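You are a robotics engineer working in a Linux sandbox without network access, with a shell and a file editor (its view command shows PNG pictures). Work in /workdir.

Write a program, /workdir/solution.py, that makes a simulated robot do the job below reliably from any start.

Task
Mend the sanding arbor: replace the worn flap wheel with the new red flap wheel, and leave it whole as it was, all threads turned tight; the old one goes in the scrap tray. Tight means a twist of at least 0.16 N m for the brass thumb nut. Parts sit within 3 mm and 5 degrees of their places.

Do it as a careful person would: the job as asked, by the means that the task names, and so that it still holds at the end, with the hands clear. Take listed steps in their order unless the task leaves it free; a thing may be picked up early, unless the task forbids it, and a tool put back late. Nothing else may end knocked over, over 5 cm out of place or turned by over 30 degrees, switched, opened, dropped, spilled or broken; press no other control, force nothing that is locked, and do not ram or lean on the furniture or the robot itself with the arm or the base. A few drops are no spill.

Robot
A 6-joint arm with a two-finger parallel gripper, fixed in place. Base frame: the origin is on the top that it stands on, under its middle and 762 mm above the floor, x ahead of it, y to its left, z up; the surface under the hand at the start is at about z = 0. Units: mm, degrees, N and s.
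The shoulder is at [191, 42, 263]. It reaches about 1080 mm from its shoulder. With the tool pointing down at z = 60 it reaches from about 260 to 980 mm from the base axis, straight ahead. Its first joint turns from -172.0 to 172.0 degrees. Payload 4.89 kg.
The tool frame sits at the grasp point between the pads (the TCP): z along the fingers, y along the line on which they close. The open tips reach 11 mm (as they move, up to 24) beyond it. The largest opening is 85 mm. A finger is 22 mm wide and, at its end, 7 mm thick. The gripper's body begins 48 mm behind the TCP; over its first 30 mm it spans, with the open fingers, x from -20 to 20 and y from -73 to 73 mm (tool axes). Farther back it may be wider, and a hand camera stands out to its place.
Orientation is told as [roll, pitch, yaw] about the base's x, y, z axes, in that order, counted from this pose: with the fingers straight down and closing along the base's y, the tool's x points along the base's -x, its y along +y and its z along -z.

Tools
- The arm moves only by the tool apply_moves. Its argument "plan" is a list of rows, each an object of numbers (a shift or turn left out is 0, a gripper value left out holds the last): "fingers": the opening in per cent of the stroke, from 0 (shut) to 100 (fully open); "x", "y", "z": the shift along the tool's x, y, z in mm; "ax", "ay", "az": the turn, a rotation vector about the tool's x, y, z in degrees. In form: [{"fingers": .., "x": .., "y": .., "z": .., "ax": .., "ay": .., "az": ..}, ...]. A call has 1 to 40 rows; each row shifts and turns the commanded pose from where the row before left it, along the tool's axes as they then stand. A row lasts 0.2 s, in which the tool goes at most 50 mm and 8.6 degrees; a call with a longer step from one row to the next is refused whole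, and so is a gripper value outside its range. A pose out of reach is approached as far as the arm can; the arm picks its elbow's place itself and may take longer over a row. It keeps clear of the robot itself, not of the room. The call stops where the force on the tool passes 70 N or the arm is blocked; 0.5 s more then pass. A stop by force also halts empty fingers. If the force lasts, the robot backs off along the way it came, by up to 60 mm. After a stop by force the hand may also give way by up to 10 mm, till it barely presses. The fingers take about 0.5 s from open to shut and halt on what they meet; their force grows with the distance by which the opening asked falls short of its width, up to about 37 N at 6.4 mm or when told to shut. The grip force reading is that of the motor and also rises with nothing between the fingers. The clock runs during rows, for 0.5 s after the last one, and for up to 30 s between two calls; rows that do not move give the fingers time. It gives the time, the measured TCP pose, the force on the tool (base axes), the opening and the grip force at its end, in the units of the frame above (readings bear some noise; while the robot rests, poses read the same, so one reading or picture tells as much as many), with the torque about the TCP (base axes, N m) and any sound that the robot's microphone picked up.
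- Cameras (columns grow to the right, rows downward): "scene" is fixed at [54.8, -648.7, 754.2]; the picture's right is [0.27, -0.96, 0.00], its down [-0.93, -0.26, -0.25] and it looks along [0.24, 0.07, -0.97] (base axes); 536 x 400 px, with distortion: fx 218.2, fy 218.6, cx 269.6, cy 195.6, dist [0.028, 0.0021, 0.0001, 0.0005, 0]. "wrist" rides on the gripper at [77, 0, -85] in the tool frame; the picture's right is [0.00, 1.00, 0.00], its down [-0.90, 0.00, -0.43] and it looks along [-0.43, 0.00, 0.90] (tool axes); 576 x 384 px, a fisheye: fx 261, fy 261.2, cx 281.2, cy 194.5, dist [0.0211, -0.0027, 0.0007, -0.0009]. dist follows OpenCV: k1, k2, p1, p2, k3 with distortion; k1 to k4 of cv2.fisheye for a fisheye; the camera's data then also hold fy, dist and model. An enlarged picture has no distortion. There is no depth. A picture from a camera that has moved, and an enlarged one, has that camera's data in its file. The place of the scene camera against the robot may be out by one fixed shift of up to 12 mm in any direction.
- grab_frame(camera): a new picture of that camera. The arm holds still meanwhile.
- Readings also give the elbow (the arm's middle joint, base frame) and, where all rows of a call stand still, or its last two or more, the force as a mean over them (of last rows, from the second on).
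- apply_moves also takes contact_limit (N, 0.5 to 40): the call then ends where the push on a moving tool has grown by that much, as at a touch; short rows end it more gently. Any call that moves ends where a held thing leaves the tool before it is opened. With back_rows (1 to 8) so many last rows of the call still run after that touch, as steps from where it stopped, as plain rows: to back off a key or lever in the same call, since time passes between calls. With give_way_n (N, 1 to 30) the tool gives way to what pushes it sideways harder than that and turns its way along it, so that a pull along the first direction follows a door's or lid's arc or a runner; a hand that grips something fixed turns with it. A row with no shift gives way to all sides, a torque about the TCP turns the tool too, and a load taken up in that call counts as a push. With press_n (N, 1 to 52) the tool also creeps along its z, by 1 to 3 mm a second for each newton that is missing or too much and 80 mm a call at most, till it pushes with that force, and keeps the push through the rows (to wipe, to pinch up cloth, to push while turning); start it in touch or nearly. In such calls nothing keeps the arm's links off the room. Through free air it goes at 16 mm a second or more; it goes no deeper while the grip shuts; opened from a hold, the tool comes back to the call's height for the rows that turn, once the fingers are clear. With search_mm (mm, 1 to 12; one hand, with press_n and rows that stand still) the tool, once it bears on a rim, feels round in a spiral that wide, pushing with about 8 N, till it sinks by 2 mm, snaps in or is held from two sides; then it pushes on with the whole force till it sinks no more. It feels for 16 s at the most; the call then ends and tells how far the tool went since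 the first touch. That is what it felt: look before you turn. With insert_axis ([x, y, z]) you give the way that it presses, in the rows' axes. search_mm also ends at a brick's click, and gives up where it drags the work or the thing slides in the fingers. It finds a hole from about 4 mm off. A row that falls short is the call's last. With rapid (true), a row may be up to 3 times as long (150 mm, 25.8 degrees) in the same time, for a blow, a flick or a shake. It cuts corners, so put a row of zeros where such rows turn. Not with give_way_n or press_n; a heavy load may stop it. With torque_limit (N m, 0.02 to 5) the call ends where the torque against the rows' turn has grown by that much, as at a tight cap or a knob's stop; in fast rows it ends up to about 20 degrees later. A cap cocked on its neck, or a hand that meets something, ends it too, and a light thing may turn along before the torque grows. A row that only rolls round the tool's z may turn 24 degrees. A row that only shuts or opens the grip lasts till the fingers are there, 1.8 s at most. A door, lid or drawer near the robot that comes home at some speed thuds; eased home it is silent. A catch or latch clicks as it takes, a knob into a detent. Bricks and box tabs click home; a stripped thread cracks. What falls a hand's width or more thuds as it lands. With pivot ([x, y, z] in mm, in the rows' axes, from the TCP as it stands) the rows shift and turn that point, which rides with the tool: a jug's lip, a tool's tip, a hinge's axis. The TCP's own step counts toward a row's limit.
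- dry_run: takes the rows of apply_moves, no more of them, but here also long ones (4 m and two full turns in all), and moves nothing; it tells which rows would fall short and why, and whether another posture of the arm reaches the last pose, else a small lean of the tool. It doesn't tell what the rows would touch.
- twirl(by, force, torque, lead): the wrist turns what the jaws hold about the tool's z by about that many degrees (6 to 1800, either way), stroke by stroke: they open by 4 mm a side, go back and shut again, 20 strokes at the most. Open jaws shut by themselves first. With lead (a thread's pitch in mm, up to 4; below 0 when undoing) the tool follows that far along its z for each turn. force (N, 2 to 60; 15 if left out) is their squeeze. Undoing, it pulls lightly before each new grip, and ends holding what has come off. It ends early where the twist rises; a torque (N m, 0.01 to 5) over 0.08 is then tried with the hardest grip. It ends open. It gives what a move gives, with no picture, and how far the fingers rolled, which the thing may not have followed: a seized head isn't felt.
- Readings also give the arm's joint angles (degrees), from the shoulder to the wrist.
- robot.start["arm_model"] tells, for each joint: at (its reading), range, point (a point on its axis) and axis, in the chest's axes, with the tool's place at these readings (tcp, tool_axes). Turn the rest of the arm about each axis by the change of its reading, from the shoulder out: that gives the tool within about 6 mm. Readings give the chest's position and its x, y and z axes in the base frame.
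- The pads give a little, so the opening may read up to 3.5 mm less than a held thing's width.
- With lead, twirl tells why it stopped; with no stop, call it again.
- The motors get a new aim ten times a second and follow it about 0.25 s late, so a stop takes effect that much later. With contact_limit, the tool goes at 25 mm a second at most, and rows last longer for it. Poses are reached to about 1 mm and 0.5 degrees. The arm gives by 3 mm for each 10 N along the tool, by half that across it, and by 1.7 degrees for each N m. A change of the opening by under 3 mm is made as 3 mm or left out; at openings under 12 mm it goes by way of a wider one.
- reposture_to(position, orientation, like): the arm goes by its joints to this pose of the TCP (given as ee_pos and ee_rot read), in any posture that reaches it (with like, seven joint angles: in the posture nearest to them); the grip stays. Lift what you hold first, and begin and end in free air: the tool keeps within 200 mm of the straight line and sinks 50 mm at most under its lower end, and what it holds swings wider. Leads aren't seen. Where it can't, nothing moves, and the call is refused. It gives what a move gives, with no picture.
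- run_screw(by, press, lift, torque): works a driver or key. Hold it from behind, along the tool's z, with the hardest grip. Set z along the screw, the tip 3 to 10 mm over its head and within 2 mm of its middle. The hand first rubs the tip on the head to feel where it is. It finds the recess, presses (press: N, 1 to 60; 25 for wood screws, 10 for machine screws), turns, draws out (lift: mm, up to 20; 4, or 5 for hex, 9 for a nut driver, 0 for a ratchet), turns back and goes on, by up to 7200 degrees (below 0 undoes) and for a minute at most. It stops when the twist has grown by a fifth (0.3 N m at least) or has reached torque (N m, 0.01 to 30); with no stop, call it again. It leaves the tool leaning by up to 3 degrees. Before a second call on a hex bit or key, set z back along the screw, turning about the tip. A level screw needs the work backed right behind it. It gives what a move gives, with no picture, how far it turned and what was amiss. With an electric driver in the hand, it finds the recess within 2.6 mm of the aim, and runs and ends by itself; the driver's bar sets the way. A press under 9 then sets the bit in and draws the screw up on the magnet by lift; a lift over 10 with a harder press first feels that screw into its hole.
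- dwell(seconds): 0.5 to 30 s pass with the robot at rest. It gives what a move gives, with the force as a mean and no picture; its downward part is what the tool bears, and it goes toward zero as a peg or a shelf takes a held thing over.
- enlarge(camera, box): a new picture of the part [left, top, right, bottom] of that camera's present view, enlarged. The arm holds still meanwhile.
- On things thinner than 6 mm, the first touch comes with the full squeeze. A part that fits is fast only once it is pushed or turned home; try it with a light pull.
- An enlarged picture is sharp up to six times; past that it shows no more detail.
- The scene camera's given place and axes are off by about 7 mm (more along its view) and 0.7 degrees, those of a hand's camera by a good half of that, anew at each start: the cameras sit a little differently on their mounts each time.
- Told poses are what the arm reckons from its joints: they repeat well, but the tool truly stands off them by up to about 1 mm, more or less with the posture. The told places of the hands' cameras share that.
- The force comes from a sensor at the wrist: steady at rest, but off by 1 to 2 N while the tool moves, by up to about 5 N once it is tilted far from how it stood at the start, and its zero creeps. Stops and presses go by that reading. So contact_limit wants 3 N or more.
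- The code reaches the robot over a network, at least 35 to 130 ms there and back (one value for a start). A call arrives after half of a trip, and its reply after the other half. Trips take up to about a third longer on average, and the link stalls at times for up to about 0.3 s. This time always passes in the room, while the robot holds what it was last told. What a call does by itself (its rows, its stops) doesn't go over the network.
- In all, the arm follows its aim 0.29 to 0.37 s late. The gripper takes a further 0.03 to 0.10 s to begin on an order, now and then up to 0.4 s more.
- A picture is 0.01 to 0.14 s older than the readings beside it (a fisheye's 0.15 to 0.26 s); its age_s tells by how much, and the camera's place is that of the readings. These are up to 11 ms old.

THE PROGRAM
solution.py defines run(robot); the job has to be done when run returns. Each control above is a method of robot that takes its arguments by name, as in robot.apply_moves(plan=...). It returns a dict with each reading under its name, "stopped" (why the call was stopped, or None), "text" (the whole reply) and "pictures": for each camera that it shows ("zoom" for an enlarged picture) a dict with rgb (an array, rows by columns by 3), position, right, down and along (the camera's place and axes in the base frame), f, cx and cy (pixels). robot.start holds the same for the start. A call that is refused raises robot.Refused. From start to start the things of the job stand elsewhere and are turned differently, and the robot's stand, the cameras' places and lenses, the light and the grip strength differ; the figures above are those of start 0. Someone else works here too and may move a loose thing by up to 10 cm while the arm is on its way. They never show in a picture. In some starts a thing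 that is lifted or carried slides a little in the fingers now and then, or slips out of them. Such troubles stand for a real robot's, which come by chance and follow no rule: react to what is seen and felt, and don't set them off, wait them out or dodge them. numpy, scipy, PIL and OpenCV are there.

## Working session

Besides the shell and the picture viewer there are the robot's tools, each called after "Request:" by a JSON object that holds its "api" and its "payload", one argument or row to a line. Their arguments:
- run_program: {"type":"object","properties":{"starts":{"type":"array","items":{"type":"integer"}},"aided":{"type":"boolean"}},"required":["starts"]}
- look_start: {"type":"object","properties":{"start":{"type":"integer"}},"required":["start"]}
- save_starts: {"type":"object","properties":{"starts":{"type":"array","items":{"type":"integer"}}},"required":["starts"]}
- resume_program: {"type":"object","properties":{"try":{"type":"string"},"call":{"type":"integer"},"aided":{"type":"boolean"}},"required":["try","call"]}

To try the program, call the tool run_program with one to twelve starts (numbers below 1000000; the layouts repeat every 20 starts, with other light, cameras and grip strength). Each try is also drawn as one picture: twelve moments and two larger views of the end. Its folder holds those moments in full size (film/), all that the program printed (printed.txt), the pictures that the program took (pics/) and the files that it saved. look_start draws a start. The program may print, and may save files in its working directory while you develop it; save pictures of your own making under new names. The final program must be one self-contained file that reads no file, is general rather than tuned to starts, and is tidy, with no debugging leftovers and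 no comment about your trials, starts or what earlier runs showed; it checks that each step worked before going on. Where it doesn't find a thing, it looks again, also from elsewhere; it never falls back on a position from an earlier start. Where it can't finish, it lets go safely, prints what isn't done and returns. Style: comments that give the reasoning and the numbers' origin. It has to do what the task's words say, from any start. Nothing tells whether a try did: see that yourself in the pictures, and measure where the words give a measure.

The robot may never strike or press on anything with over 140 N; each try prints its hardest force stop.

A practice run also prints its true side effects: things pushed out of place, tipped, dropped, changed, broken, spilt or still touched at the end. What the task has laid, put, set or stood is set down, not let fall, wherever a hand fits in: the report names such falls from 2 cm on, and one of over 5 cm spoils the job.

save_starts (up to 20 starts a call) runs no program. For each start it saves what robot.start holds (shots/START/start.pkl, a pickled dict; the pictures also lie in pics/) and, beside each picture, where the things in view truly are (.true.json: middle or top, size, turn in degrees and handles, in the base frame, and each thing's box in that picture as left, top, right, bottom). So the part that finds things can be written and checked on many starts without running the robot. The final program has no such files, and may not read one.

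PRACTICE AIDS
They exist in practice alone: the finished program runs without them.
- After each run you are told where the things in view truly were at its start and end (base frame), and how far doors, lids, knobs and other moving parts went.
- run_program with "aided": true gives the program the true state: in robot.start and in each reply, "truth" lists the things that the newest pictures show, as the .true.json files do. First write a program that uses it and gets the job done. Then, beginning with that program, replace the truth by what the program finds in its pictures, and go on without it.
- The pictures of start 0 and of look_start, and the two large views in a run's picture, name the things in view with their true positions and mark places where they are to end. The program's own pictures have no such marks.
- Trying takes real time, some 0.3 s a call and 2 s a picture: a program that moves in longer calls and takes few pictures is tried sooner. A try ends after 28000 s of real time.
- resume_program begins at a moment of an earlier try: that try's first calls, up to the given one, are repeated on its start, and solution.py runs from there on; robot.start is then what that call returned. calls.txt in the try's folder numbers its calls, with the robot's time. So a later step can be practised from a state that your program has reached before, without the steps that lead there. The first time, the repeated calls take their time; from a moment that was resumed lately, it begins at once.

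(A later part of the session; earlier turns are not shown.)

```bash
cd /workdir; mkdir -p dev_bak_033; cp dev/p*.py dev_bak_033/; cat dev/build.sh; dev/build.sh final; wc solution.py; sed -n 1,420p solution.py
```

```text
#!/bin/bash
# build.sh final | dev [extra hook files]
cd /workdir
cat dev/p0_head.py dev/p1_vision.py dev/p2_arm.py dev/p3_bench.py dev/p4_job.py > dev/core.py
if [ "$1" = final ]; then cp dev/core.py solution.py; else shift; cat dev/core.py dev/hook.py "$@" > solution.py; fi
python -m py_compile solution.py && wc -l solution.py
1531 solution.py
 1531  9728 79273 solution.py
"""Mend the sanding arbor: nut, flange and worn wheel come off; red wheel, flange and nut go on.

Every part is moved by the same loop: find it with the hand camera, stop if it already is where it belongs,
else pick it up and deliver it. A part that was moved, slid or dropped is thus simply found and fetched again.
Units are mm, degrees and N; heights count from the bench top.
"""
import contextlib
import functools
import itertools

import cv2
import numpy as np
from scipy.ndimage import map_coordinates
from scipy.optimize import least_squares
from scipy.spatial import ConvexHull, cKDTree
from scipy.spatial.transform import Rotation

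UP = np.array([0.0, 0.0, 1.0])
# Shares of a fitted outline that lie on the picture's lines. Chance fits on other things reach a quarter or so.
FAINTLY, SEEN, CLEARLY = 0.1, 0.27, 0.42


# ---------------------------------------------------------------- geometry

def unit(v):
    return np.asarray(v, float) / np.linalg.norm(v)


def turn(axis, degrees):
    return cv2.Rodrigues(unit(axis) * np.radians(degrees))[0]


def angle(a, b):
    return np.degrees(np.arctan2(np.linalg.norm(np.cross(a, b)), np.dot(a, b)))


def swing(a, b):
    """The shortest rotation that takes direction a to direction b."""
    normal = np.cross(a, b)
    if np.linalg.norm(normal) < 1e-9:
        normal = np.cross(a, [0.6, 0.8, 0])
    return turn(normal, angle(a, b))


def wrap(degrees):
    return (degrees + 180) % 360 - 180


def at_height(point, z):
    return np.array([point[0], point[1], z], float)


def gap(a, b):
    """Distance as seen from above."""
    return float(np.hypot(a[0] - b[0], a[1] - b[1]))


def ring(radius, angles, z):
    return np.stack(np.broadcast_arrays(radius * np.cos(angles), radius * np.sin(angles), z), -1)


def circle(radius, count, z=0):
    return ring(radius, 2 * np.pi * np.arange(count) / count, z)


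def hand_down(yaw, pitch=0.0):
    """Tool axes (as columns), fingers down. A positive pitch about the closing line raises the camera's side."""
    return turn(UP, yaw) @ turn([0, 1, 0], pitch) @ np.diag([-1.0, 1.0, -1.0])


def yaw_of(axes):
    return np.degrees(np.arctan2(-axes[0, 1], axes[1, 1]))


def pitched(axes):
    return bool(angle(axes[:, 2], -UP) > 15)


def tip_reach(opening):
    """How far the finger tips stand beyond the TCP: they swing on 57 mm links, from 11 mm (open) to 24."""
    return np.sqrt(56.8 ** 2 - (opening / 2 - 5.3) ** 2) - 32.3


class Pose:
    """Where a round part is: the middle of its lower face, and the direction from there to its upper face."""

    def __init__(self, foot, axis=UP, score=0.0):
        self.foot, self.axis, self.score = np.array(foot, float), unit(axis), score

    def at(self, height):
        return self.foot + height * self.axis

    @property
    def tilt(self):
        return angle(self.axis, UP)

    def seen_from(self, origin, axes):
        return Pose((self.foot - origin) @ axes, self.axis @ axes, self.score)

    def carried_by(self, origin, axes):
        return Pose(origin + axes @ self.foot, axes @ self.axis, self.score)


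# ---------------------------------------------------------------- pictures

class View:
    """A picture with its camera. mount corrects the told camera: a shift (mm) and a turn (degrees) in its own axes."""

    def __init__(self, picture, mount=np.zeros(6), hand=None):
        self.data, self.rgb, self.hand = picture, picture.get("rgb"), hand
        self.focal = np.array([picture["f"], picture.get("fy", picture["f"])])
        self.middle = np.array([picture["cx"], picture["cy"]])
        self.model = picture.get("model")
        self.memo = {}
        self.remount(mount)

    def remount(self, mount):
        told = Rotation.from_matrix(np.array([self.data[k] for k in ("right", "down", "along")]).T).as_matrix()
        self.eye = np.asarray(self.data["position"]) + told @ mount[:3]
        self.axes = told @ Rotation.from_rotvec(mount[3:], degrees=True).as_matrix()

    def project(self, points):
        v = (np.asarray(points, float) - self.eye) @ self.axes
        k = self.data.get("dist")
        if self.model == "fisheye":
            r = np.hypot(v[..., 0], v[..., 1]) + 1e-9
            t = np.arctan2(r, v[..., 2])
            flat = v[..., :2] * (t * np.polyval([k[3], k[2], k[1], k[0], 1], np.minimum(t, 1.4) ** 2) / r)[..., None]
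        else:
            flat = v[..., :2] / np.maximum(v[..., 2:], 1e-3)
            if self.model == "radial":
                flat = flat * np.polyval([k[4], k[1], k[0], 1], np.minimum((flat ** 2).sum(-1), 4))[..., None]
        return flat * self.focal + self.middle

    def ray(self, pixel):
        flat = (np.asarray(pixel, float) - self.middle) / self.focal
        if self.model:
            undistort = cv2.fisheye.undistortPoints if self.model == "fisheye" else cv2.undistortPoints
            flat = undistort(flat.reshape(1, 1, 2), np.eye(3), np.asarray(self.data["dist"], float)).ravel()
        return self.axes @ unit([flat[0], flat[1], 1])

    def on_level(self, pixel, z):
        ray = self.ray(pixel)
        return self.eye + ray * (z - self.eye[2]) / ray[2]

    def px_per_mm(self, point):
        return self.focal[0] / np.linalg.norm(point - self.eye)

    def shows(self, pixels, margin=2):
        height, width = self.rgb.shape[:2]
        return ((pixels > margin) & (pixels < np.array([width, height]) - 1 - margin)).all(-1)

    def behind_fingers(self, points):
        """Which points the hand's own fingers (22 mm wide, 7 thick at the end, then thicker) hide."""
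        if self.hand is None:
            return np.zeros(len(points), bool)
        tcp, axes, opening = self.hand
        eye, local = (self.eye - tcp) @ axes, (points - tcp) @ axes
        hidden = np.zeros(len(points), bool)
        for x in np.linspace(-11.5, 11.5, 7):
            share = (x - eye[0]) / np.minimum(local[:, 0] - eye[0], -1e-6)
            _, y, z = (eye + share[:, None] * (local - eye)).T
            back, side = tip_reach(opening) + 1 - z, np.abs(y) - opening / 2
            hidden |= (share < 1) & (back > 0) & (side > -0.7) & (side < 8 + 0.7 * back)
        return hidden

    def tensor(self, blur):
        """The colour structure tensor (xx, xy, yy): edges of any colour or polarity, as bare metal needs.

        The square root evens out dark and bright; the unit is the picture's noise, taken from its flat areas.
        """
        blur = max(0.8, round(blur * 2) / 2)
        if blur not in self.memo:
            image = cv2.GaussianBlur(np.sqrt(self.rgb.astype(np.float32) + 4), (0, 0), blur)
            gx, gy = (cv2.Sobel(image, cv2.CV_32F, *order) for order in ((1, 0), (0, 1)))
            field = np.stack([(gx * gx).sum(2), (gx * gy).sum(2), (gy * gy).sum(2)])
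            self.memo[blur] = field / (np.percentile(field[0] + field[2], 30) + 0.05 / blur)
        return self.memo[blur]

    def grain(self, scale, smear):
        """The direction across the lines within smear mm, as a complex number of twice its angle, 1 long if clear."""
        key = round(scale), smear
        if key not in self.memo:
            xx, xy, yy = (cv2.GaussianBlur(part, (0, 0), smear * scale) for part in self.tensor(0.3 * scale))
            self.memo[key] = (xx - yy + 2j * xy) / (xx + yy + 8)
        return self.memo[key]


def hues(rgb):
    """log(red / green) and log(blue / green): brightness drops out, and a colour cast is a constant shift."""
    logs = np.log(rgb.astype(np.float32) + 8)
    return logs[..., [0, 2]] - logs[..., 1:2]


class Chart:
    """A picture redrawn as a square map of the level on which centre lies."""

    def __init__(self, view, centre, half, cell):
        steps = np.arange(-half, half, cell) + cell / 2
        self.cell = cell
        self.points = centre + np.stack(np.meshgrid(steps, steps, [0.0]), -1)[:, :, 0]
        pixels = view.project(self.points).astype(np.float32)
        self.seen = view.shows(pixels) & ((self.points - view.eye) @ view.axes[:, 2] > 0)
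        self.seen &= ~view.behind_fingers(self.points.reshape(-1, 3)).reshape(self.seen.shape)
        smooth = cv2.GaussianBlur(view.rgb, (0, 0), max(0.6, 0.4 * cell * view.px_per_mm(centre)))
        self.rgb = cv2.remap(smooth, pixels, None, cv2.INTER_LINEAR)
        self.hue = hues(self.rgb)

    def green(self):
        """A warm or cold cast moves the two hues against each other, so their sum marks green in any light."""
        return self.seen & (self.hue.sum(-1) < -0.24) & (self.hue[..., 0] < 0.08) & (self.hue[..., 1] < -0.05)

    def blobs(self, mask, least):
        """The points of each patch of at least that area, largest first; thin lines don't count."""
        mask = cv2.morphologyEx((mask & self.seen).astype(np.uint8), cv2.MORPH_OPEN, np.ones((3, 3)))
        count, labels, stats, _ = cv2.connectedComponentsWithStats(mask)
        kept = [i for i in range(1, count) if stats[i, cv2.CC_STAT_AREA] * self.cell ** 2 >= least]
        return sorted((self.points[labels == i] for i in kept), key=len, reverse=True)


class Shape:
    """A turned part: stacked cylinders (radius, from, to) and the circles (radius, height) that show as edges.

    The flaps of a wheel show on its side as lines along its axis, and on its faces as lines that all touch one
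    circle, of radius flaps.
    """
    EDGE, FACE_FLAP, SIDE_FLAP = range(3)

    def __init__(self, solids, rims, flaps=0):
        self.solids, self.rims, self.flaps = solids, rims, flaps
        self.radius = max(r for r, _, _ in solids)
        self.height = max(top for _, _, top in solids)

    def middle(self, pose):
        return pose.at(self.height / 2)

    def lowest(self, pose):
        lean = np.sin(np.radians(pose.tilt))
        return min(pose.at(z)[2] - r * lean for r, *ends in self.solids for z in ends)

    def highest(self, pose):
        return self.corners(pose)[:, 2].max()

    def corners(self, pose):
        """Points on the rims of the solids."""
        points = np.vstack([circle(r, 24, z) for r, *ends in self.solids for z in ends])
        return pose.foot + points @ swing(UP, pose.axis).T

    def around(self, middle, axis, score=0.0):
        return Pose(middle - unit(axis) * self.height / 2, axis, score)

    def outline(self, pose, view):
        """The lines that the view can show, in the part's own axes: points, tangents and kinds."""
        frame = swing(UP, pose.axis)
        eye = (view.eye - pose.foot) @ frame
        reach, bearing = np.hypot(eye[0], eye[1]), np.arctan2(eye[1], eye[0])
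        lines = []

        def add(points, tangents, kind):
            lines.append(np.c_[points.reshape(-1, 3), tangents.reshape(-1, 3), np.full(points.size // 3, kind)])

        def rim(r, z):
            a = np.linspace(0, 2 * np.pi, int(24 + 3 * min(r, 16)), endpoint=False)
            add(ring(r, a, z), ring(1, a + np.pi / 2, 0), self.EDGE)

        for r, low, high in self.solids:
            if reach > r + 15 and high - low > 5:
                sides = bearing + np.array([-1, 1]) * np.arccos(r / reach)
                a, z = np.meshgrid(sides, np.arange(low + 1.5, high - 1, 1.5))
                add(ring(r, a, z), ring(0, a, 1), self.EDGE)
        steepness = abs(eye[2] - self.height / 2) / max(reach, 1)
        # Seen nearly edge-on, a wheel's face lies hidden behind the ends of its flaps.
        if steepness > 0.3 or not self.flaps:
            for r, z in self.rims:
                rim(r, z)
        if self.flaps and steepness > 0.3:
            a = np.linspace(0, 2 * np.pi, 36, endpoint=False)
            for r, z in itertools.product((18, 20.5, 23), (0.7, self.height - 0.7)):
                add(ring(r, a, z), ring(1, a + np.arcsin(self.flaps / r), 0), self.FACE_FLAP)
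        if self.flaps and steepness < 1:
            a, z = np.meshgrid(bearing + np.linspace(-1, 1, 19), np.linspace(4, self.height - 4, 5))
            add(ring(self.radius, a, z), ring(0, a, 1), self.SIDE_FLAP)
            for z in (0.3, self.height - 0.3):
                rim(self.radius - 0.4, z)
        lines = np.vstack(lines)
        points = lines[:, :3]
        toward = (eye - points) / np.linalg.norm(eye - points, axis=1)[:, None]
        path = points[:, None] + toward[:, None] * np.geomspace(0.4, 70, 24)[:, None]
        radial, z = np.hypot(path[..., 0], path[..., 1]), path[..., 2]
        seen = ~view.behind_fingers(pose.foot + points @ frame.T)
        for r, low, high in self.solids:
            seen &= ~((radial < r - 0.5) & (z > low + 0.3) & (z < high - 0.4)).any(1)
        return points[seen], lines[seen, 3:6], lines[seen, 6]


def drawn(view, pose, points, tangents):
    """Pixels and unit normals of a part's lines."""
    frame = swing(UP, pose.axis)
    pixels = view.project(pose.foot + points @ frame.T)
    along = view.project(pose.foot + (points + 0.1 * tangents) @ frame.T) - pixels
    along /= np.linalg.norm(along, axis=1)[:, None] + 1e-9
    return pixels, along[:, ::-1] * [1, -1]


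def shares(normals):
    """Weights that give each of four directions the same say, so that one long straight edge proves little."""
    kinds = np.rint(np.angle(normals @ [1, 1j]) * 4 / np.pi).astype(int) % 4
    return 0.25 / (np.bincount(kinds, minlength=4)[kinds] + 2)


def agreement(shape, view, pose, scale, smear):
    """A map of how well the picture's lines would run along the outline (1 at best) with the part's middle there."""
    step = max(1, int(smear * scale))
    pixels, normals = drawn(view, pose, *shape.outline(pose, view)[:2])
    cells = np.rint((pixels - view.project(shape.middle(pose))) / step).astype(int)
    half = np.abs(cells).max(initial=1)
    kernel = np.zeros((2 * half + 1, 2 * half + 1), np.complex64)
    np.add.at(kernel, (cells[:, 1] + half, cells[:, 0] + half), shares(normals) * (normals @ [1, 1j]) ** 2)
    field = view.grain(scale, smear)[::step, ::step]
    return sum(cv2.filter2D(np.float32(part(field)), -1, np.float32(part(kernel)), borderType=cv2.BORDER_CONSTANT)
               for part in (np.real, np.imag))


def slide(shape, views, poses, reach, rise, smear):
    """Each of some poses, shifted by up to reach across and rise up or down to where the views agree with it best."""
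    middle = shape.middle(poses[0])
    across, upward = (smear * np.arange(-int(limit / smear), int(limit / smear) + 1) for limit in (reach, rise))
    spots = middle + np.stack(np.meshgrid(across, across, upward), -1).reshape(-1, 3)
    scales = [view.px_per_mm(middle) for view in views]
    cells = [np.rint(view.project(spots) / max(1, int(smear * scale))).astype(int).T + 1
             for view, scale in zip(views, scales)]
    found = []
    for pose in poses:
        total = 0
        for view, scale, (u, v) in zip(views, scales, cells):
            votes = np.pad(agreement(shape, view, pose, scale, smear), 1)
            if len(views) > 1:
                # The views' rays may miss each other by a millimetre.
                votes = (votes + cv2.dilate(votes, np.ones((3, 3)))) / 2
            total = total + votes.take(np.ravel_multi_index((v, u), votes.shape, mode="clip"))
        found.append(shape.around(spots[total.argmax()], pose.axis, total.max() / len(views)))
    return sorted(found, key=lambda pose: -pose.score)


def snap(view, pixels, normals, scale, spread):
    """For each outline point: the offset (px) along its normal to the likeliest edge, and that edge's weight."""
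    offsets = np.linspace(-2.5, 2.5, 31) * spread * scale
    path = pixels[:, None] + normals[:, None] * offsets[:, None]
    xx, xy, yy = (map_coordinates(part, [path[..., 1], path[..., 0]], order=1, mode="nearest")
                  for part in view.tensor(0.3 * spread * scale))
    nx, ny = normals[:, :1], normals[:, 1:]
    across = nx * nx * xx + 2 * nx * ny * xy + ny * ny * yy
    left, here, right = (np.sqrt(np.maximum(across[:, i:29 + i], 0)) for i in range(3))
    clear = np.clip((2 * across - xx - yy) / (xx + yy + 40), 0, 1)[:, 1:-1]
    merit = clear * ((here >= left) & (here > right)) * np.exp(-0.5 * (offsets[1:-1] / (spread * scale)) ** 2)
    rows, best = np.arange(len(pixels)), (merit * here ** 0.3).argmax(1)
    left, here, right = left[rows, best], here[rows, best], right[rows, best]
    between = np.clip(0.5 * (right - left) / np.maximum(2 * here - left - right, 1e-6), -0.5, 0.5)
    return offsets[best + 1] + between * (offsets[1] - offsets[0]), merit[rows, best] * view.shows(pixels)


def matches(shape, view, pose, astray, spread):
    """Points of the part, the picture's lines on which they should lie (a pixel and a normal), weights, and a score.

    An edge's point belongs on the nearest edge. A flap's line, as the picture shows it, has to touch the flaps'
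    circle; the flaps on the side only add to the score. The whole picture is taken to be astray by some pixels.
    """
    points, tangents, kinds = shape.outline(pose, view)
    pixels, normals = drawn(view, pose, points, tangents)
    pixels, share, flap = pixels + astray, shares(normals), kinds != Shape.EDGE
    scale = view.px_per_mm(shape.middle(pose))
    offsets, weights = snap(view, pixels, normals, scale, max(spread, 0.9 / scale))
    if flap.any():
        grain = map_coordinates(view.grain(scale, 1.0), pixels[flap].T[::-1], order=1)
        skew = np.angle(grain * (normals[flap] @ [1, -1j]) ** 2, deg=True) / 2
        offsets[flap], weights[flap] = 0, np.abs(grain) * np.exp(-0.5 * (skew / (6 + 4 * spread)) ** 2)
        normals[flap] = ring(1, np.angle(grain) / 2, 0)[:, :2]
        points[flap] -= tangents[flap] * (points[flap] * tangents[flap]).sum(1)[:, None]
    pulls = normals / scale * np.sqrt(weights * (kinds != Shape.SIDE_FLAP))[:, None]
    return points, pixels + normals * offsets[:, None], pulls, weights @ share


def refine(shape, views, pose, belief=None, spreads=(1.2, 0.8, 0.5, 0.3, 0.3)):
    """Pull a pose onto the lines in the views, with a search band (mm) that narrows.

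    belief(pose) gives further residuals, each in units of its standard deviation. The score of the result is
    the share of the outline that has a line on it.
    """
    # The hand's told place is only good to 1 mm, so each of several views may be shifted a little as a whole.
    slack = np.array([[view.px_per_mm(pose.foot) * (len(views) > 1)] for view in views]) / 2
    astray = np.zeros((len(views), 2))
    for spread in spreads:
        frame, middle = swing(UP, pose.axis), shape.middle(pose)
        terms = [matches(shape, view, pose, shift, spread) for view, shift in zip(views, slack * astray)]

        def moved(x):
            tipped = Rotation.from_rotvec(frame[:, :2] @ x[3:5], degrees=True).as_matrix() @ frame
            return shape.around(middle + x[:3], tipped[:, 2]), tipped, astray + x[5:].reshape(-1, 2)

        def residuals(x):
            trial, tipped, shifts = moved(x)
            # Neighbouring points err together, so each counts as if good to 1 mm only.
            parts = [((view.project(trial.foot + points @ tipped.T) + shift - goals) * pulls).sum(1)
                     for view, shift, (points, goals, pulls, _) in zip(views, slack * shifts, terms)]
            return np.concatenate(parts + [0.02 * x, shifts.ravel()] + ([belief(trial)] if belief else []))

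        steps = np.eye(5 + astray.size)
        base = residuals(0 * steps[0])
        slopes = np.array([(residuals(0.01 * step) - base) / 0.01 for step in steps]).T
        pose, _, astray = moved(np.linalg.lstsq(slopes, -base, rcond=None)[0])
    pose.score = float(np.mean([score for *_, score in terms]))
    return pose


def standing(z, within=0.3):
    """The belief that a part stands upright on a face at height z."""
    return lambda pose: np.r_[pose.axis[:2] / np.radians(0.3), (pose.foot[2] - z) / within]


def find_level(shape, view, guess, reach, belief):
```

```bash
cd /workdir; sed -n 420,900p solution.py
```

```text
def find_level(shape, view, guess, reach, belief):
    """Fit a part that is within reach of the guess, about as high and turned alike."""
    for limit, smear in ((reach, 0.8), (2, 0.3)):
        guess, = slide(shape, [view], [guess], limit, 0, smear)
    return refine(shape, [view], guess, belief)


def find_any(shape, views, middle, reach, doubt):
    """The likeliest pose of a part within reach of a point, however it lies; doubt(pose) is taken off its score.

    On a level face it stands upright, stands on its head or lies on its side; else it leans on something.
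    Each of these is rarer than the one before and has more freedom to fit, so it has to score somewhat better.
    """
    def axes(*tilts):
        return [ring(np.sin(t), a, np.cos(t)) for t in np.radians(tilts) for a in np.radians(range(0, 360, 30))]

    def level(pose):
        return pose.axis[:2] / np.radians(0.1)

    def sideways(pose):
        return pose.axis[2:] / np.radians(0.1)

    def neighbours(pose, belief, by):
        ways = [] if belief is level else np.arange(0, 2 * np.pi, np.pi / 3)
        near = [pose.axis] + [swing(UP, pose.axis) @ ring(np.radians(by), way, 1) for way in ways]
        return [shape.around(shape.middle(pose), axis * [1, 1, belief is not sideways]) for axis in near]

    def judged(pose, belief, handicap):
        pose = refine(shape, views, pose, belief)
        pose.score -= handicap + doubt(pose)
        return pose

    found = []
    for handicap, belief, guesses in ((0, level, [UP]), (0.02, level, [-UP]), (0.03, sideways, axes(90)),
                                      (0.05, None, axes(20, 45, 70, 110, 135, 160))):
        if belief is not level and max(pose.score for pose in found) > CLEARLY:
            break
        for pose in slide(shape, views, [shape.around(middle, axis) for axis in guesses], reach, reach, 1.3)[:4]:
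            for by, limit, smear in ((12, 8, 1.0), (6, 3, 0.7)):
                pose = slide(shape, views, neighbours(pose, belief, by), limit, limit, smear)[0]
            found.append(judged(pose, belief, handicap))
    best = max(found, key=lambda pose: pose.score)
    return max(best, judged(best, None, 0.05), key=lambda pose: pose.score)


def calibrate(shape, views, guess):
    """The hand camera's true seat, and a standing part's place, from views of it with the hand turned and shifted.

    The seat is believed to be as told within 2.5 mm across the view, 5 mm along it and 0.4 degrees.
    """
    x, z = np.r_[np.zeros(6), guess.foot[:2]], guess.foot[2]
    for reach, within in ((16, 3), (4, 1), (2, 0.3)):
        fits, rays = [], []
        for view in views:
            view.remount(x[:6])
            fits.append(find_level(shape, view, Pose([*x[6:], z]), reach, standing(z, within)))
            rays.append(unit((fits[-1].at(shape.height) - view.eye) @ view.axes))

        def residuals(x):
            parts = [x[:6] / [2.5, 2.5, 5, 0.4, 0.4, 0.4]]
            for view, ray in zip(views, rays):
                view.remount(x[:6])
                parts.append(np.cross((np.r_[x[6:], z + shape.height] - view.eye) @ view.axes, ray) / 0.15)
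            return np.concatenate(parts)

        x = least_squares(residuals, x, loss="soft_l1").x
    # One view may be off, as with a glint on the metal; the loss above gives it little say.
    misses = np.sort(0.15 * np.linalg.norm(residuals(x)[6:].reshape(-1, 3), axis=1))
    return x[:6], Pose([*x[6:], z], UP, np.median([fit.score for fit in fits])), misses[:-1].max(initial=0)


# ---------------------------------------------------------------- the arm

class Setback(Exception):
    """A step went wrong in a way that looking again may mend."""


class GiveUp(Exception):
    """The job can't be finished."""


class Arm:
    """Moves given as goals in the base frame, and pictures aimed at points."""

    def __init__(self, robot):
        self.robot, self.model = robot, robot.start["arm_model"]
        self.chest = np.array(robot.start["chest position"])
        self.mount, self.laden = np.zeros(6), False
        self.note(robot.start)
        self.aim = self.axes
        self.lens = robot.start["pictures"]["wrist"]
        camera = View(self.lens)
        self.eye, self.eye_axes = (camera.eye - self.tcp) @ self.axes, self.axes.T @ camera.axes

    def note(self, reply):
        self.tcp, self.joints = np.array(reply["ee_pos"], float), np.array(reply["joint angles"], float)
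        self.axes = Rotation.from_euler("xyz", reply["ee_rot"], degrees=True).as_matrix() @ hand_down(0)
        self.opening, self.moment = reply["gripper_width"], reply["moment"][2]
        self.stopped = reply["stopped"] or ""
        # The thinnest grip, on the flange's hub, is 22 mm.
        if self.laden and (self.opening < 15 or "left the tool" in self.stopped):
            self.laden = False
            raise Setback("the part slipped out of the fingers")
        return reply

    def chain(self, joints):
        """The joints' points and axes, and the tool's place and axes, at these joint angles."""
        rotation, shift, points, axes = np.eye(3), self.chest, [], []
        for point, axis, change in zip(self.model["point"], self.model["axis"], np.subtract(joints, self.model["at"])):
            points.append(rotation @ point + shift)
            axes.append(rotation @ axis)
            rotation = rotation @ cv2.Rodrigues(np.multiply(axis, np.radians(change)))[0]
            shift = points[-1] - rotation @ point
        tool_axes = rotation @ np.transpose(self.model["tool_axes"])
        return np.array(points), np.array(axes), rotation @ self.model["tcp"] + shift, tool_axes

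    def posture(self, tcp, axes):
        """Joint angles for a pose, by Newton steps from the present ones; None if the joints' ranges don't allow it."""
        joints = self.joints.copy()
        joints[6] -= wrap(yaw_of(axes) - yaw_of(self.axes))
        for _ in range(30):
            points, lines, at, turned = self.chain(joints)
            miss = np.r_[tcp - at, 300 * Rotation.from_matrix(axes @ turned.T).as_rotvec()]
            if np.linalg.norm(miss) < 1:
                joints[6] = wrap(joints[6])
                low, high = np.transpose(self.model["range"])
                # The elbow stays well bent: the model is good to 6 mm, and a stretched arm can't be steered.
                margin = np.array([3, 3, -1, 16, 3, 3, 2])
                return joints if np.all((joints > low + margin) & (joints < high - margin)) else None
            step = np.linalg.lstsq(np.c_[np.cross(lines, at - points), 300 * lines].T, miss, rcond=None)[0]
            joints += np.degrees(step) * min(1, 0.4 / np.abs(step).max())
        return None

    def nearest(self, goal, axes):
        """The goal, drawn in toward the robot as far as the arm's reach demands."""
        inward = -unit(at_height(goal, 0))
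        for pull in range(0, 300, 8):
            if self.posture(goal + pull * inward, axes) is not None:
                return goal + pull * inward
        raise Setback("the hand can't get there")

    def rows(self, plan, **options):
        """Run rows. True if they ended at a touch; any other early end is a setback."""
        for first in range(0, len(plan), 40):
            self.note(self.robot.apply_moves(plan=plan[first:first + 40], **options))
            if self.stopped and not options:
                raise Setback(self.stopped)
            if self.stopped:
                return True
        return False

    @staticmethod
    def line(way, start, end, roll, step, sweep):
        """Rows for a straight shift, during which the axes go from start to end by this roll about the vertical."""
        rest = Rotation.from_matrix((turn(UP, roll) @ start).T @ end).as_rotvec(degrees=True)
        count = int(max(np.linalg.norm(way) / step, (abs(roll) + np.linalg.norm(rest)) / sweep)) + 1
        plan, before = [], start
        for share in np.arange(1, count + 1) / count:
            after = turn(UP, roll * share) @ start @ Rotation.from_rotvec(rest * share, degrees=True).as_matrix()
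            row = np.r_[way @ before / count, Rotation.from_matrix(before.T @ after).as_rotvec(degrees=True)]
            plan.append(dict(zip(("x", "y", "z", "ax", "ay", "az"), map(float, row))))
            before = after
        return plan

    def route(self, goal, axes, over, step, sweep=8):
        """Rows to a pose: straight, or with over, across to that height above it and then down."""
        # A pitched hand that swung round would leave the arm's reach, so it goes across upright.
        turns = [hand_down(yaw_of(axes))] * pitched(axes) + [axes]
        stops = [(self.nearest(at_height(goal, over), aim), aim) for aim in turns if goal[2] < over - 3]
        plan, here, turned, joints = [], self.tcp, self.axes, self.joints
        for there, aim in stops + [(goal, axes)]:
            roll, after = wrap(yaw_of(aim) - yaw_of(turned)), self.posture(there, aim)
            if after is not None:
                # Roll the way round that the last joint allows.
                if not pitched(aim) and not pitched(turned):
                    roll += 360 * round((joints[6] + after[0] - joints[0] - roll - after[6]) / 360)
                joints = after
            # The arm follows 0.3 s late: a row at rest keeps it from cutting the corner.
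            plan += self.line(there - here, turned, aim, roll, step, sweep) + [{}]
            here, turned = there, aim
        return plan

    def can(self, goal, axes, over=0):
        """Whether the robot itself finds a way clear; its own mast isn't in the arm's model."""
        try:
            plan = [row for row in self.route(goal, axes, over, 150, 25) if row]
            return "fall short" not in self.robot.dry_run(plan=plan)["text"]
        except Setback:
            return False

    def move(self, goal, axes=None, step=45, opening=None, over=0, **options):
        """Go to a pose. True if the move ended at a touch."""
        axes = self.aim if axes is None else axes
        plan = self.route(goal, axes, over, step)
        if opening is not None:
            plan[0]["fingers"] = min(100.0, float(opening) / 0.85)
        # Two rows at rest at the end make the force a mean, and the next picture isn't stale.
        self.aim, touched = axes, self.rows(plan + [{}], **options)
        if not touched and (np.linalg.norm(goal - self.tcp) > 8 or np.linalg.norm(axes - self.axes) > 0.15):
            self.aim = self.axes
            raise Setback("the hand didn't get to its goal")
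        return touched

    def settle(self, goal, axes=None):
        """A move with corrections, for a pose is reached only to 1 mm and the bores have 0.4 mm of play."""
        for _ in range(3):
            self.move(goal, axes)
            if gap(goal, self.tcp) < 0.6:
                break

    def rise(self, z):
        """Straight up, as far as the robot's own body allows."""
        if self.tcp[2] < z - 3:
            self.rows(self.route(self.nearest(at_height(self.tcp, z), self.axes), self.axes, 0, 45) + [{}])

    def withdraw(self, z):
        """Rise to a height and end upright there."""
        self.rise(z)
        if pitched(self.axes) or self.tcp[2] < z - 8:
            axes = hand_down(yaw_of(self.axes))
            self.move(self.nearest(at_height(self.tcp, max(self.tcp[2], z)), axes), axes)

    def shut(self):
        self.rows([{"fingers": 0}, {}, {}])

    def open(self, opening):
        self.laden = False
        self.rows([{"fingers": min(100.0, float(opening) / 0.85)}, {}, {}])

    def twirl(self, by, **options):
        """Turn the nut; returns how far the fingers rolled. The hand may end with another yaw."""
        self.laden = False
        reply = self.note(self.robot.twirl(by=float(by), **options))
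        self.laden = self.opening < 35
        self.aim = hand_down(yaw_of(self.axes))
        return abs(reply.get("fingers rolled", 0))

    def look(self, point=None, radius=0):
        """The hand camera's whole picture, or an enlargement of radius mm round a point."""
        if point is None:
            picture = self.robot.grab_frame(camera="wrist")["pictures"]["wrist"]
        else:
            now = dict(zip(("right", "down", "along"), (self.axes @ self.eye_axes).T))
            whole = View({**self.lens, **now, "position": self.tcp + self.axes @ self.eye}, self.mount)
            # A box of 96 px is enlarged six times, beyond which there is no more detail.
            half = int(np.clip(radius * whole.px_per_mm(point), 48, 150))
            u, v = np.clip(whole.project(point), half, np.array(whole.rgb.shape[1::-1]) - half).astype(int).tolist()
            box = [u - half, v - half, u + half, v + half]
            picture = self.robot.enlarge(camera="wrist", box=box)["pictures"]["zoom"]
        return View(picture, self.mount, (self.tcp, self.axes, self.opening))

    def unfold(self, toward):
        """An arm that reaches backward over its shoulder can't stretch far: swing it round to face a point.

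        It goes by upright, drawn-in postures 40 degrees apart, which keep the hand high above the bench.
        """
        if self.joints[1] > -50:
            return
        self.move(self.tcp + 120 * UP)
        first, last = self.joints[0], np.degrees(np.arctan2(toward[1], toward[0]))
        for count, base in enumerate(np.linspace(first, last, int(abs(last - first) / 40) + 2)[1:]):
            like = [float(q) for q in (base, *((-28, 0, 112, 84) if count else (-15, 0, 90, 75)), 90, base)]
            self.note(self.robot.reposture_to(position=self.chain(like)[2].tolist(), orientation=[0, 0, 0], like=like))
        self.aim = hand_down(0)


# ---------------------------------------------------------------- the parts and the bench

class Part(Shape):
    """A part of the arbor.

    hue is its colour less the mat's, seat the height of its lower face when mounted. A grip is the height on the
    part where the pads bear, the width there, and how far the finger tips go past that height.
    """

    def __init__(self, name, solids, rims, hue, seat, grip, tilted_grip=None, flaps=0, either_way=False):
        super().__init__(solids, rims, flaps)
        self.name, self.hue, self.seat, self.either_way = name, np.array(hue), seat, either_way
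        self.grip, self.tilted_grip = grip, tilted_grip or grip

    def grip_at(self, pose):
        return self.tilted_grip if pose.tilt > 12 else self.grip

    def upright_pitch(self, axis):
        """The hand's pitch that stands the part upright, given its axis in the tool's axes."""
        pitch = np.degrees(np.arctan2(axis[0], -axis[2]))
        return (pitch + 75) % 180 - 75 if self.either_way else pitch

    def off_upright(self, pose):
        return min(pose.tilt, 180 - pose.tilt) if self.either_way else pose.tilt


# The sizes are those of the parts themselves; most rims come in pairs, being the two edges of a 0.7 mm chamfer.
WHEEL = dict(solids=[(29, 1.5, 28.5), (13.7, 0, 30)], flaps=8.4, seat=74, grip=(15, 58, 5),
             rims=[(13.7, 30), (5.1, 30), (4.4, 29.3), (26.5, 28.5), (13.7, 0), (5.1, 0), (4.4, 0.7), (26.5, 1.5)])
WORN = Part("worn flap wheel", hue=(0.21, 0.06), either_way=True, **WHEEL)
RED = Part("red flap wheel", hue=(1.06, -0.15), **WHEEL)
FLANGE = Part("clamping flange", hue=(0.23, 0.03), seat=104, grip=(8.7, 22, 3.4), tilted_grip=(2, 36, 7),
              solids=[(17.9, 0, 4), (11, 4, 13)],
              rims=[(17.9, 0.6), (17.9, 3.3), (17.2, 4), (10.9, 12.3), (10.2, 13), (5, 13), (4.4, 12.2),
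                    (17.2, 0), (5, 0), (4.4, 0.8)])
NUT = Part("brass thumb nut", hue=(0.45, -0.82), seat=117.6, grip=(9.5, 29.5, 7.3),
           solids=[(14.6, 4, 15), (9, 0, 4)],
           rims=[(14.6, 14.2), (14, 15), (14.6, 4.7), (4.9, 15), (4.2, 14.2), (4.9, 0), (4.2, 0.8), (8.3, 0), (9, 0.8),
                 (9.1, 3.3), (13.9, 4)])
SPINDLE = Part("spindle", hue=(0.23, 0.03), seat=74, grip=None,
               solids=[(17.9, -4, 0), (3.6, 0, 33), (4, 33, 51)], rims=[(17.6, 0), (4, 33), (4, 50), (3, 51)])
TRAY_HUE = np.array([0.83, -0.59])
MAT_TOP, TRAY_FLOOR, TRAY_RIM, HOLDER_TOP, SPINDLE_TIP = 12, 16, 47, 57, 125
HOLDER_HALF, TRAY_HALF = np.array([42, 52]), 70
PITCH = 1.25
# Travel height of the TCP: a held wheel hangs 30 mm below it and has to pass over the spindle.
CLEAR = 175


def likely_mats(pictures):
    """Places and headings where a green patch like the 620 x 300 mm mat lies within reach, best first."""
    charts = [Chart(View(picture), MAT_TOP * UP, 1300, 10) for picture in pictures]
    green, points = sum(chart.green().astype(np.float32) for chart in charts), charts[0].points
    offsets = np.stack(np.meshgrid(*[np.arange(-420, 421, 10)] * 2, [0]), -1)[:, :, 0]
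    headings, scores = np.arange(0, 180, 15), []
    for heading in headings:
        beyond = (np.abs(offsets @ turn(UP, heading))[..., :2] - [150, 310]).max(-1)
        template = (beyond < 0) - 0.5 * ((beyond > 20) & (beyond < 80))
        scores.append(cv2.filter2D(green, -1, template.astype(np.float32)))
    reach = np.hypot(points[..., 0], points[..., 1])
    best = np.max(scores, 0) * (reach > 300) * (reach < 1000)
    least = max(100, 0.6 * best.max())
    for _ in range(3):
        cell = np.unravel_index(best.argmax(), best.shape)
        if best[cell] > least:
            yield points[cell], headings[np.argmax(scores, 0)[cell]]
        best[np.linalg.norm(points - points[cell], axis=-1) < 300] = 0


def box_distance(points, half):
    """Signed distance, seen from above, to an upright box round the origin."""
    beyond = np.abs(points[..., :2]) - half
    return np.linalg.norm(np.maximum(beyond, 0), axis=-1) + np.minimum(beyond.max(-1), 0)


@functools.cache
def hand_points(opening):
    """Points on the hand's outside in tool axes: the fingers, which thicken toward the knuckles, camera and wrist."""
    points = [(x * min(11 + 0.15 * back, 20), side * (opening / 2 + out), tip_reach(opening) - back)
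              for back in (0, 10, 25, 45, 70, 95) for out in (0, min(7 + 0.55 * max(back - 10, 0), 38))
              for x in (-1, 0, 1) for side in (-1, 1)]
    # Nothing but the part may stand between the finger tips, either.
    points += [(0, y, tip_reach(opening)) for y in np.arange(-opening / 2, opening / 2, 6)]
    for a in np.radians(np.arange(0, 360, 30)):
        points += [(r * np.cos(a), r * np.sin(a), z) for r, z in ((40, -85), (45, -130), (60, -190), (60, -300))]
        points += [(77 + r * np.cos(a), r * np.sin(a), z) for r, z in ((18, -58), (32, -85), (25, -115))]
    return np.array(points)


class Bench:
    """The mat and what stands on it. The mat's axes: x toward the back, where the leaflet leans, y along it."""

    def __init__(self, middle, heading, half=(150, 310)):
        # The robot works from the front.
        self.yaw = heading if middle @ turn(UP, heading)[:, 0] > 0 else heading + 180
        self.middle, self.axes, self.half = at_height(middle, 0), turn(UP, self.yaw), np.array(half)
        self.hue = self.tray = self.arbor = None

    def local(self, points, origin=None):
        return (points - at_height(self.middle if origin is None else origin, 0)) @ self.axes

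    def place(self, x, y, z):
        return self.middle + self.axes @ [x, y, z]

    def on_mat(self, points, margin=0):
        return box_distance(self.local(points), self.half) < -margin

    def in_tray(self, points, margin=0):
        return box_distance(self.local(points, self.tray), TRAY_HALF) < -margin

    def floor(self, points):
        """Height of what a thing would rest on."""
        on_holder = box_distance(self.local(points, self.arbor), HOLDER_HALF - 2) < 0
        return np.select([on_holder, self.in_tray(points), self.on_mat(points)], [HOLDER_TOP, TRAY_FLOOR, MAT_TOP], 0)

    def near(self, points):
        """On or round the mat, but short of the leaflet, which pictures the same parts."""
        return self.on_mat(points, -300) & (self.local(points)[..., 0] < self.half[0] + 30)

    def coloured(self, chart, hue, within):
        return self.near(chart.points) & (np.linalg.norm(chart.hue - self.hue - hue, axis=-1) < within)

    def clutter(self, view, centre, half, own=None):
        """Points of the mat that something covers, aside from the tray, the holder and the hull of the points own."""
        chart = Chart(view, at_height(centre, MAT_TOP + 12), half, 2)
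        covered = ~self.coloured(chart, 0, 0.17) & self.on_mat(chart.points, 12) & ~self.in_tray(chart.points, -12)
        covered &= box_distance(self.local(chart.points, self.arbor), HOLDER_HALF) > 0
        if own is not None:
            sides = ConvexHull(view.project(own)).equations
            beyond = (view.project(chart.points) @ sides[:, :2].T + sides[:, 2]).max(-1)
            covered &= beyond > 5 * view.px_per_mm(centre)
        return np.vstack(chart.blobs(covered, 30) + [np.empty((0, 3))])

    def clearance(self, points, clutter, stack_top):
        """The least distance from these points to anything that stands on the bench; clutter is a tree of points."""
        local, from_arbor = self.local(points), self.local(points, self.arbor)
        radial = np.hypot(from_arbor[:, 0], from_arbor[:, 1])
        uprights = [(box_distance(from_arbor, HOLDER_HALF), HOLDER_TOP), (radial - 30, stack_top),
                    (radial - 16, SPINDLE_TIP + 8),
                    (np.abs(box_distance(self.local(points, self.tray), TRAY_HALF)) - 4, TRAY_RIM),
                    # The leaflet, 287 mm high, leans back on the wall; drill bits stand beyond the mat's end.
                    (self.half[0] + 15 + 0.4 * np.minimum(points[:, 2], 287) - local[:, 0], 1000),
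                    (np.maximum(self.half[1] + 90 - np.abs(local[:, 1]), 40 - local[:, 0]), 125)]
        if clutter:
            uprights.append((clutter.query(points[:, :2])[0] - 2, MAT_TOP + 32))
        return min(np.maximum(beside, points[:, 2] - top).min() for beside, top in uprights)


# ---------------------------------------------------------------- the job

# How far the hand can pitch at the mat's level: one way the camera meets the mat, the other way the wrist does.
PITCHES = -40, 76
# Let go at a smaller tilt than this, the flange and the nut tip onto their feet.
TIPPING = 69
# Places for pictures of the whole mat: the hand's shift toward the back and along the mat, and its roll.
SURVEYS = (-50, 0, 0), (-30, 0, 180), (-100, 150, 0), (-100, -150, 0), (-200, 0, 0)
# Where the camera goes for a close look, in the mat's axes and per mm of its height: about 25 degrees aslant.
SLANTS = (-0.15, 0.45), (-0.15, -0.45), (-0.55, 0), (-0.5, 0.4), (-0.5, -0.4), (0.5, 0), (0.4, 0.4), (0.4, -0.4)


class Job:
    def __init__(self, robot):
        self.robot, self.arm, self.bench = robot, Arm(robot), None
        self.where, self.fallen = {}, set()
        self.stack = [SPINDLE, WORN, FLANGE, NUT]
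        self.held = self.in_hand = self.overview = None
        self.first_views, self.blocked_yaws, self.missed = [], [], []

    # ------------------------------------------------------------ the bench

    def travel(self, goal, axes=None, **options):
        """Up, across and down: at travel height nothing on the mat is in the way."""
        axes = hand_down(self.bench.yaw) if axes is None else axes
        self.arm.withdraw(CLEAR)
        goal = self.arm.nearest(goal, axes)
        if not self.arm.can(goal, axes, CLEAR):
            raise Setback("the robot is in its own way")
        self.arm.move(goal, axes, over=CLEAR, **options)

    def survey(self, place=SURVEYS[0]):
        """A picture of the whole mat. From 330 mm the camera spans it and the fingers hide only what lies behind."""
        back, along, roll = place
        self.travel(self.bench.place(back, along, 330), hand_down(self.bench.yaw + roll),
                    opening=None if self.arm.laden else 85)
        self.overview = self.arm.look()
        return self.overview

    def surveys(self, places=SURVEYS):
        """Views from further places, for what the first one hides or shows in glare."""
        for place in places:
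            try:
                yield self.survey(place)
            except Setback:
                if self.held and not self.arm.laden:
                    raise

    def find_bench(self):
        """Find the mat in the first pictures, then measure it and the tray from above."""
        arm, pictures = self.arm, list(self.robot.start["pictures"].values())
        for _ in range(4):
            for middle, heading in likely_mats(pictures):
                try:
                    arm.unfold(middle)
                    self.bench = Bench(middle, heading)
                    if self.measure_bench():
                        return
                except (Setback, self.robot.Refused) as trouble:
                    print(f"{trouble}; looking again")
            arm.move(arm.nearest(at_height(arm.tcp, 370), hand_down(0)), hand_down(yaw_of(arm.axes) + 120))
            pictures = [self.robot.grab_frame(camera=name)["pictures"][name] for name in ("scene", "wrist")]
        raise GiveUp("the mat with the tray wasn't found")

    def measure_bench(self):
        for _ in range(4):
            view, guess = next(self.surveys(), None) or self.arm.look(), self.bench
```

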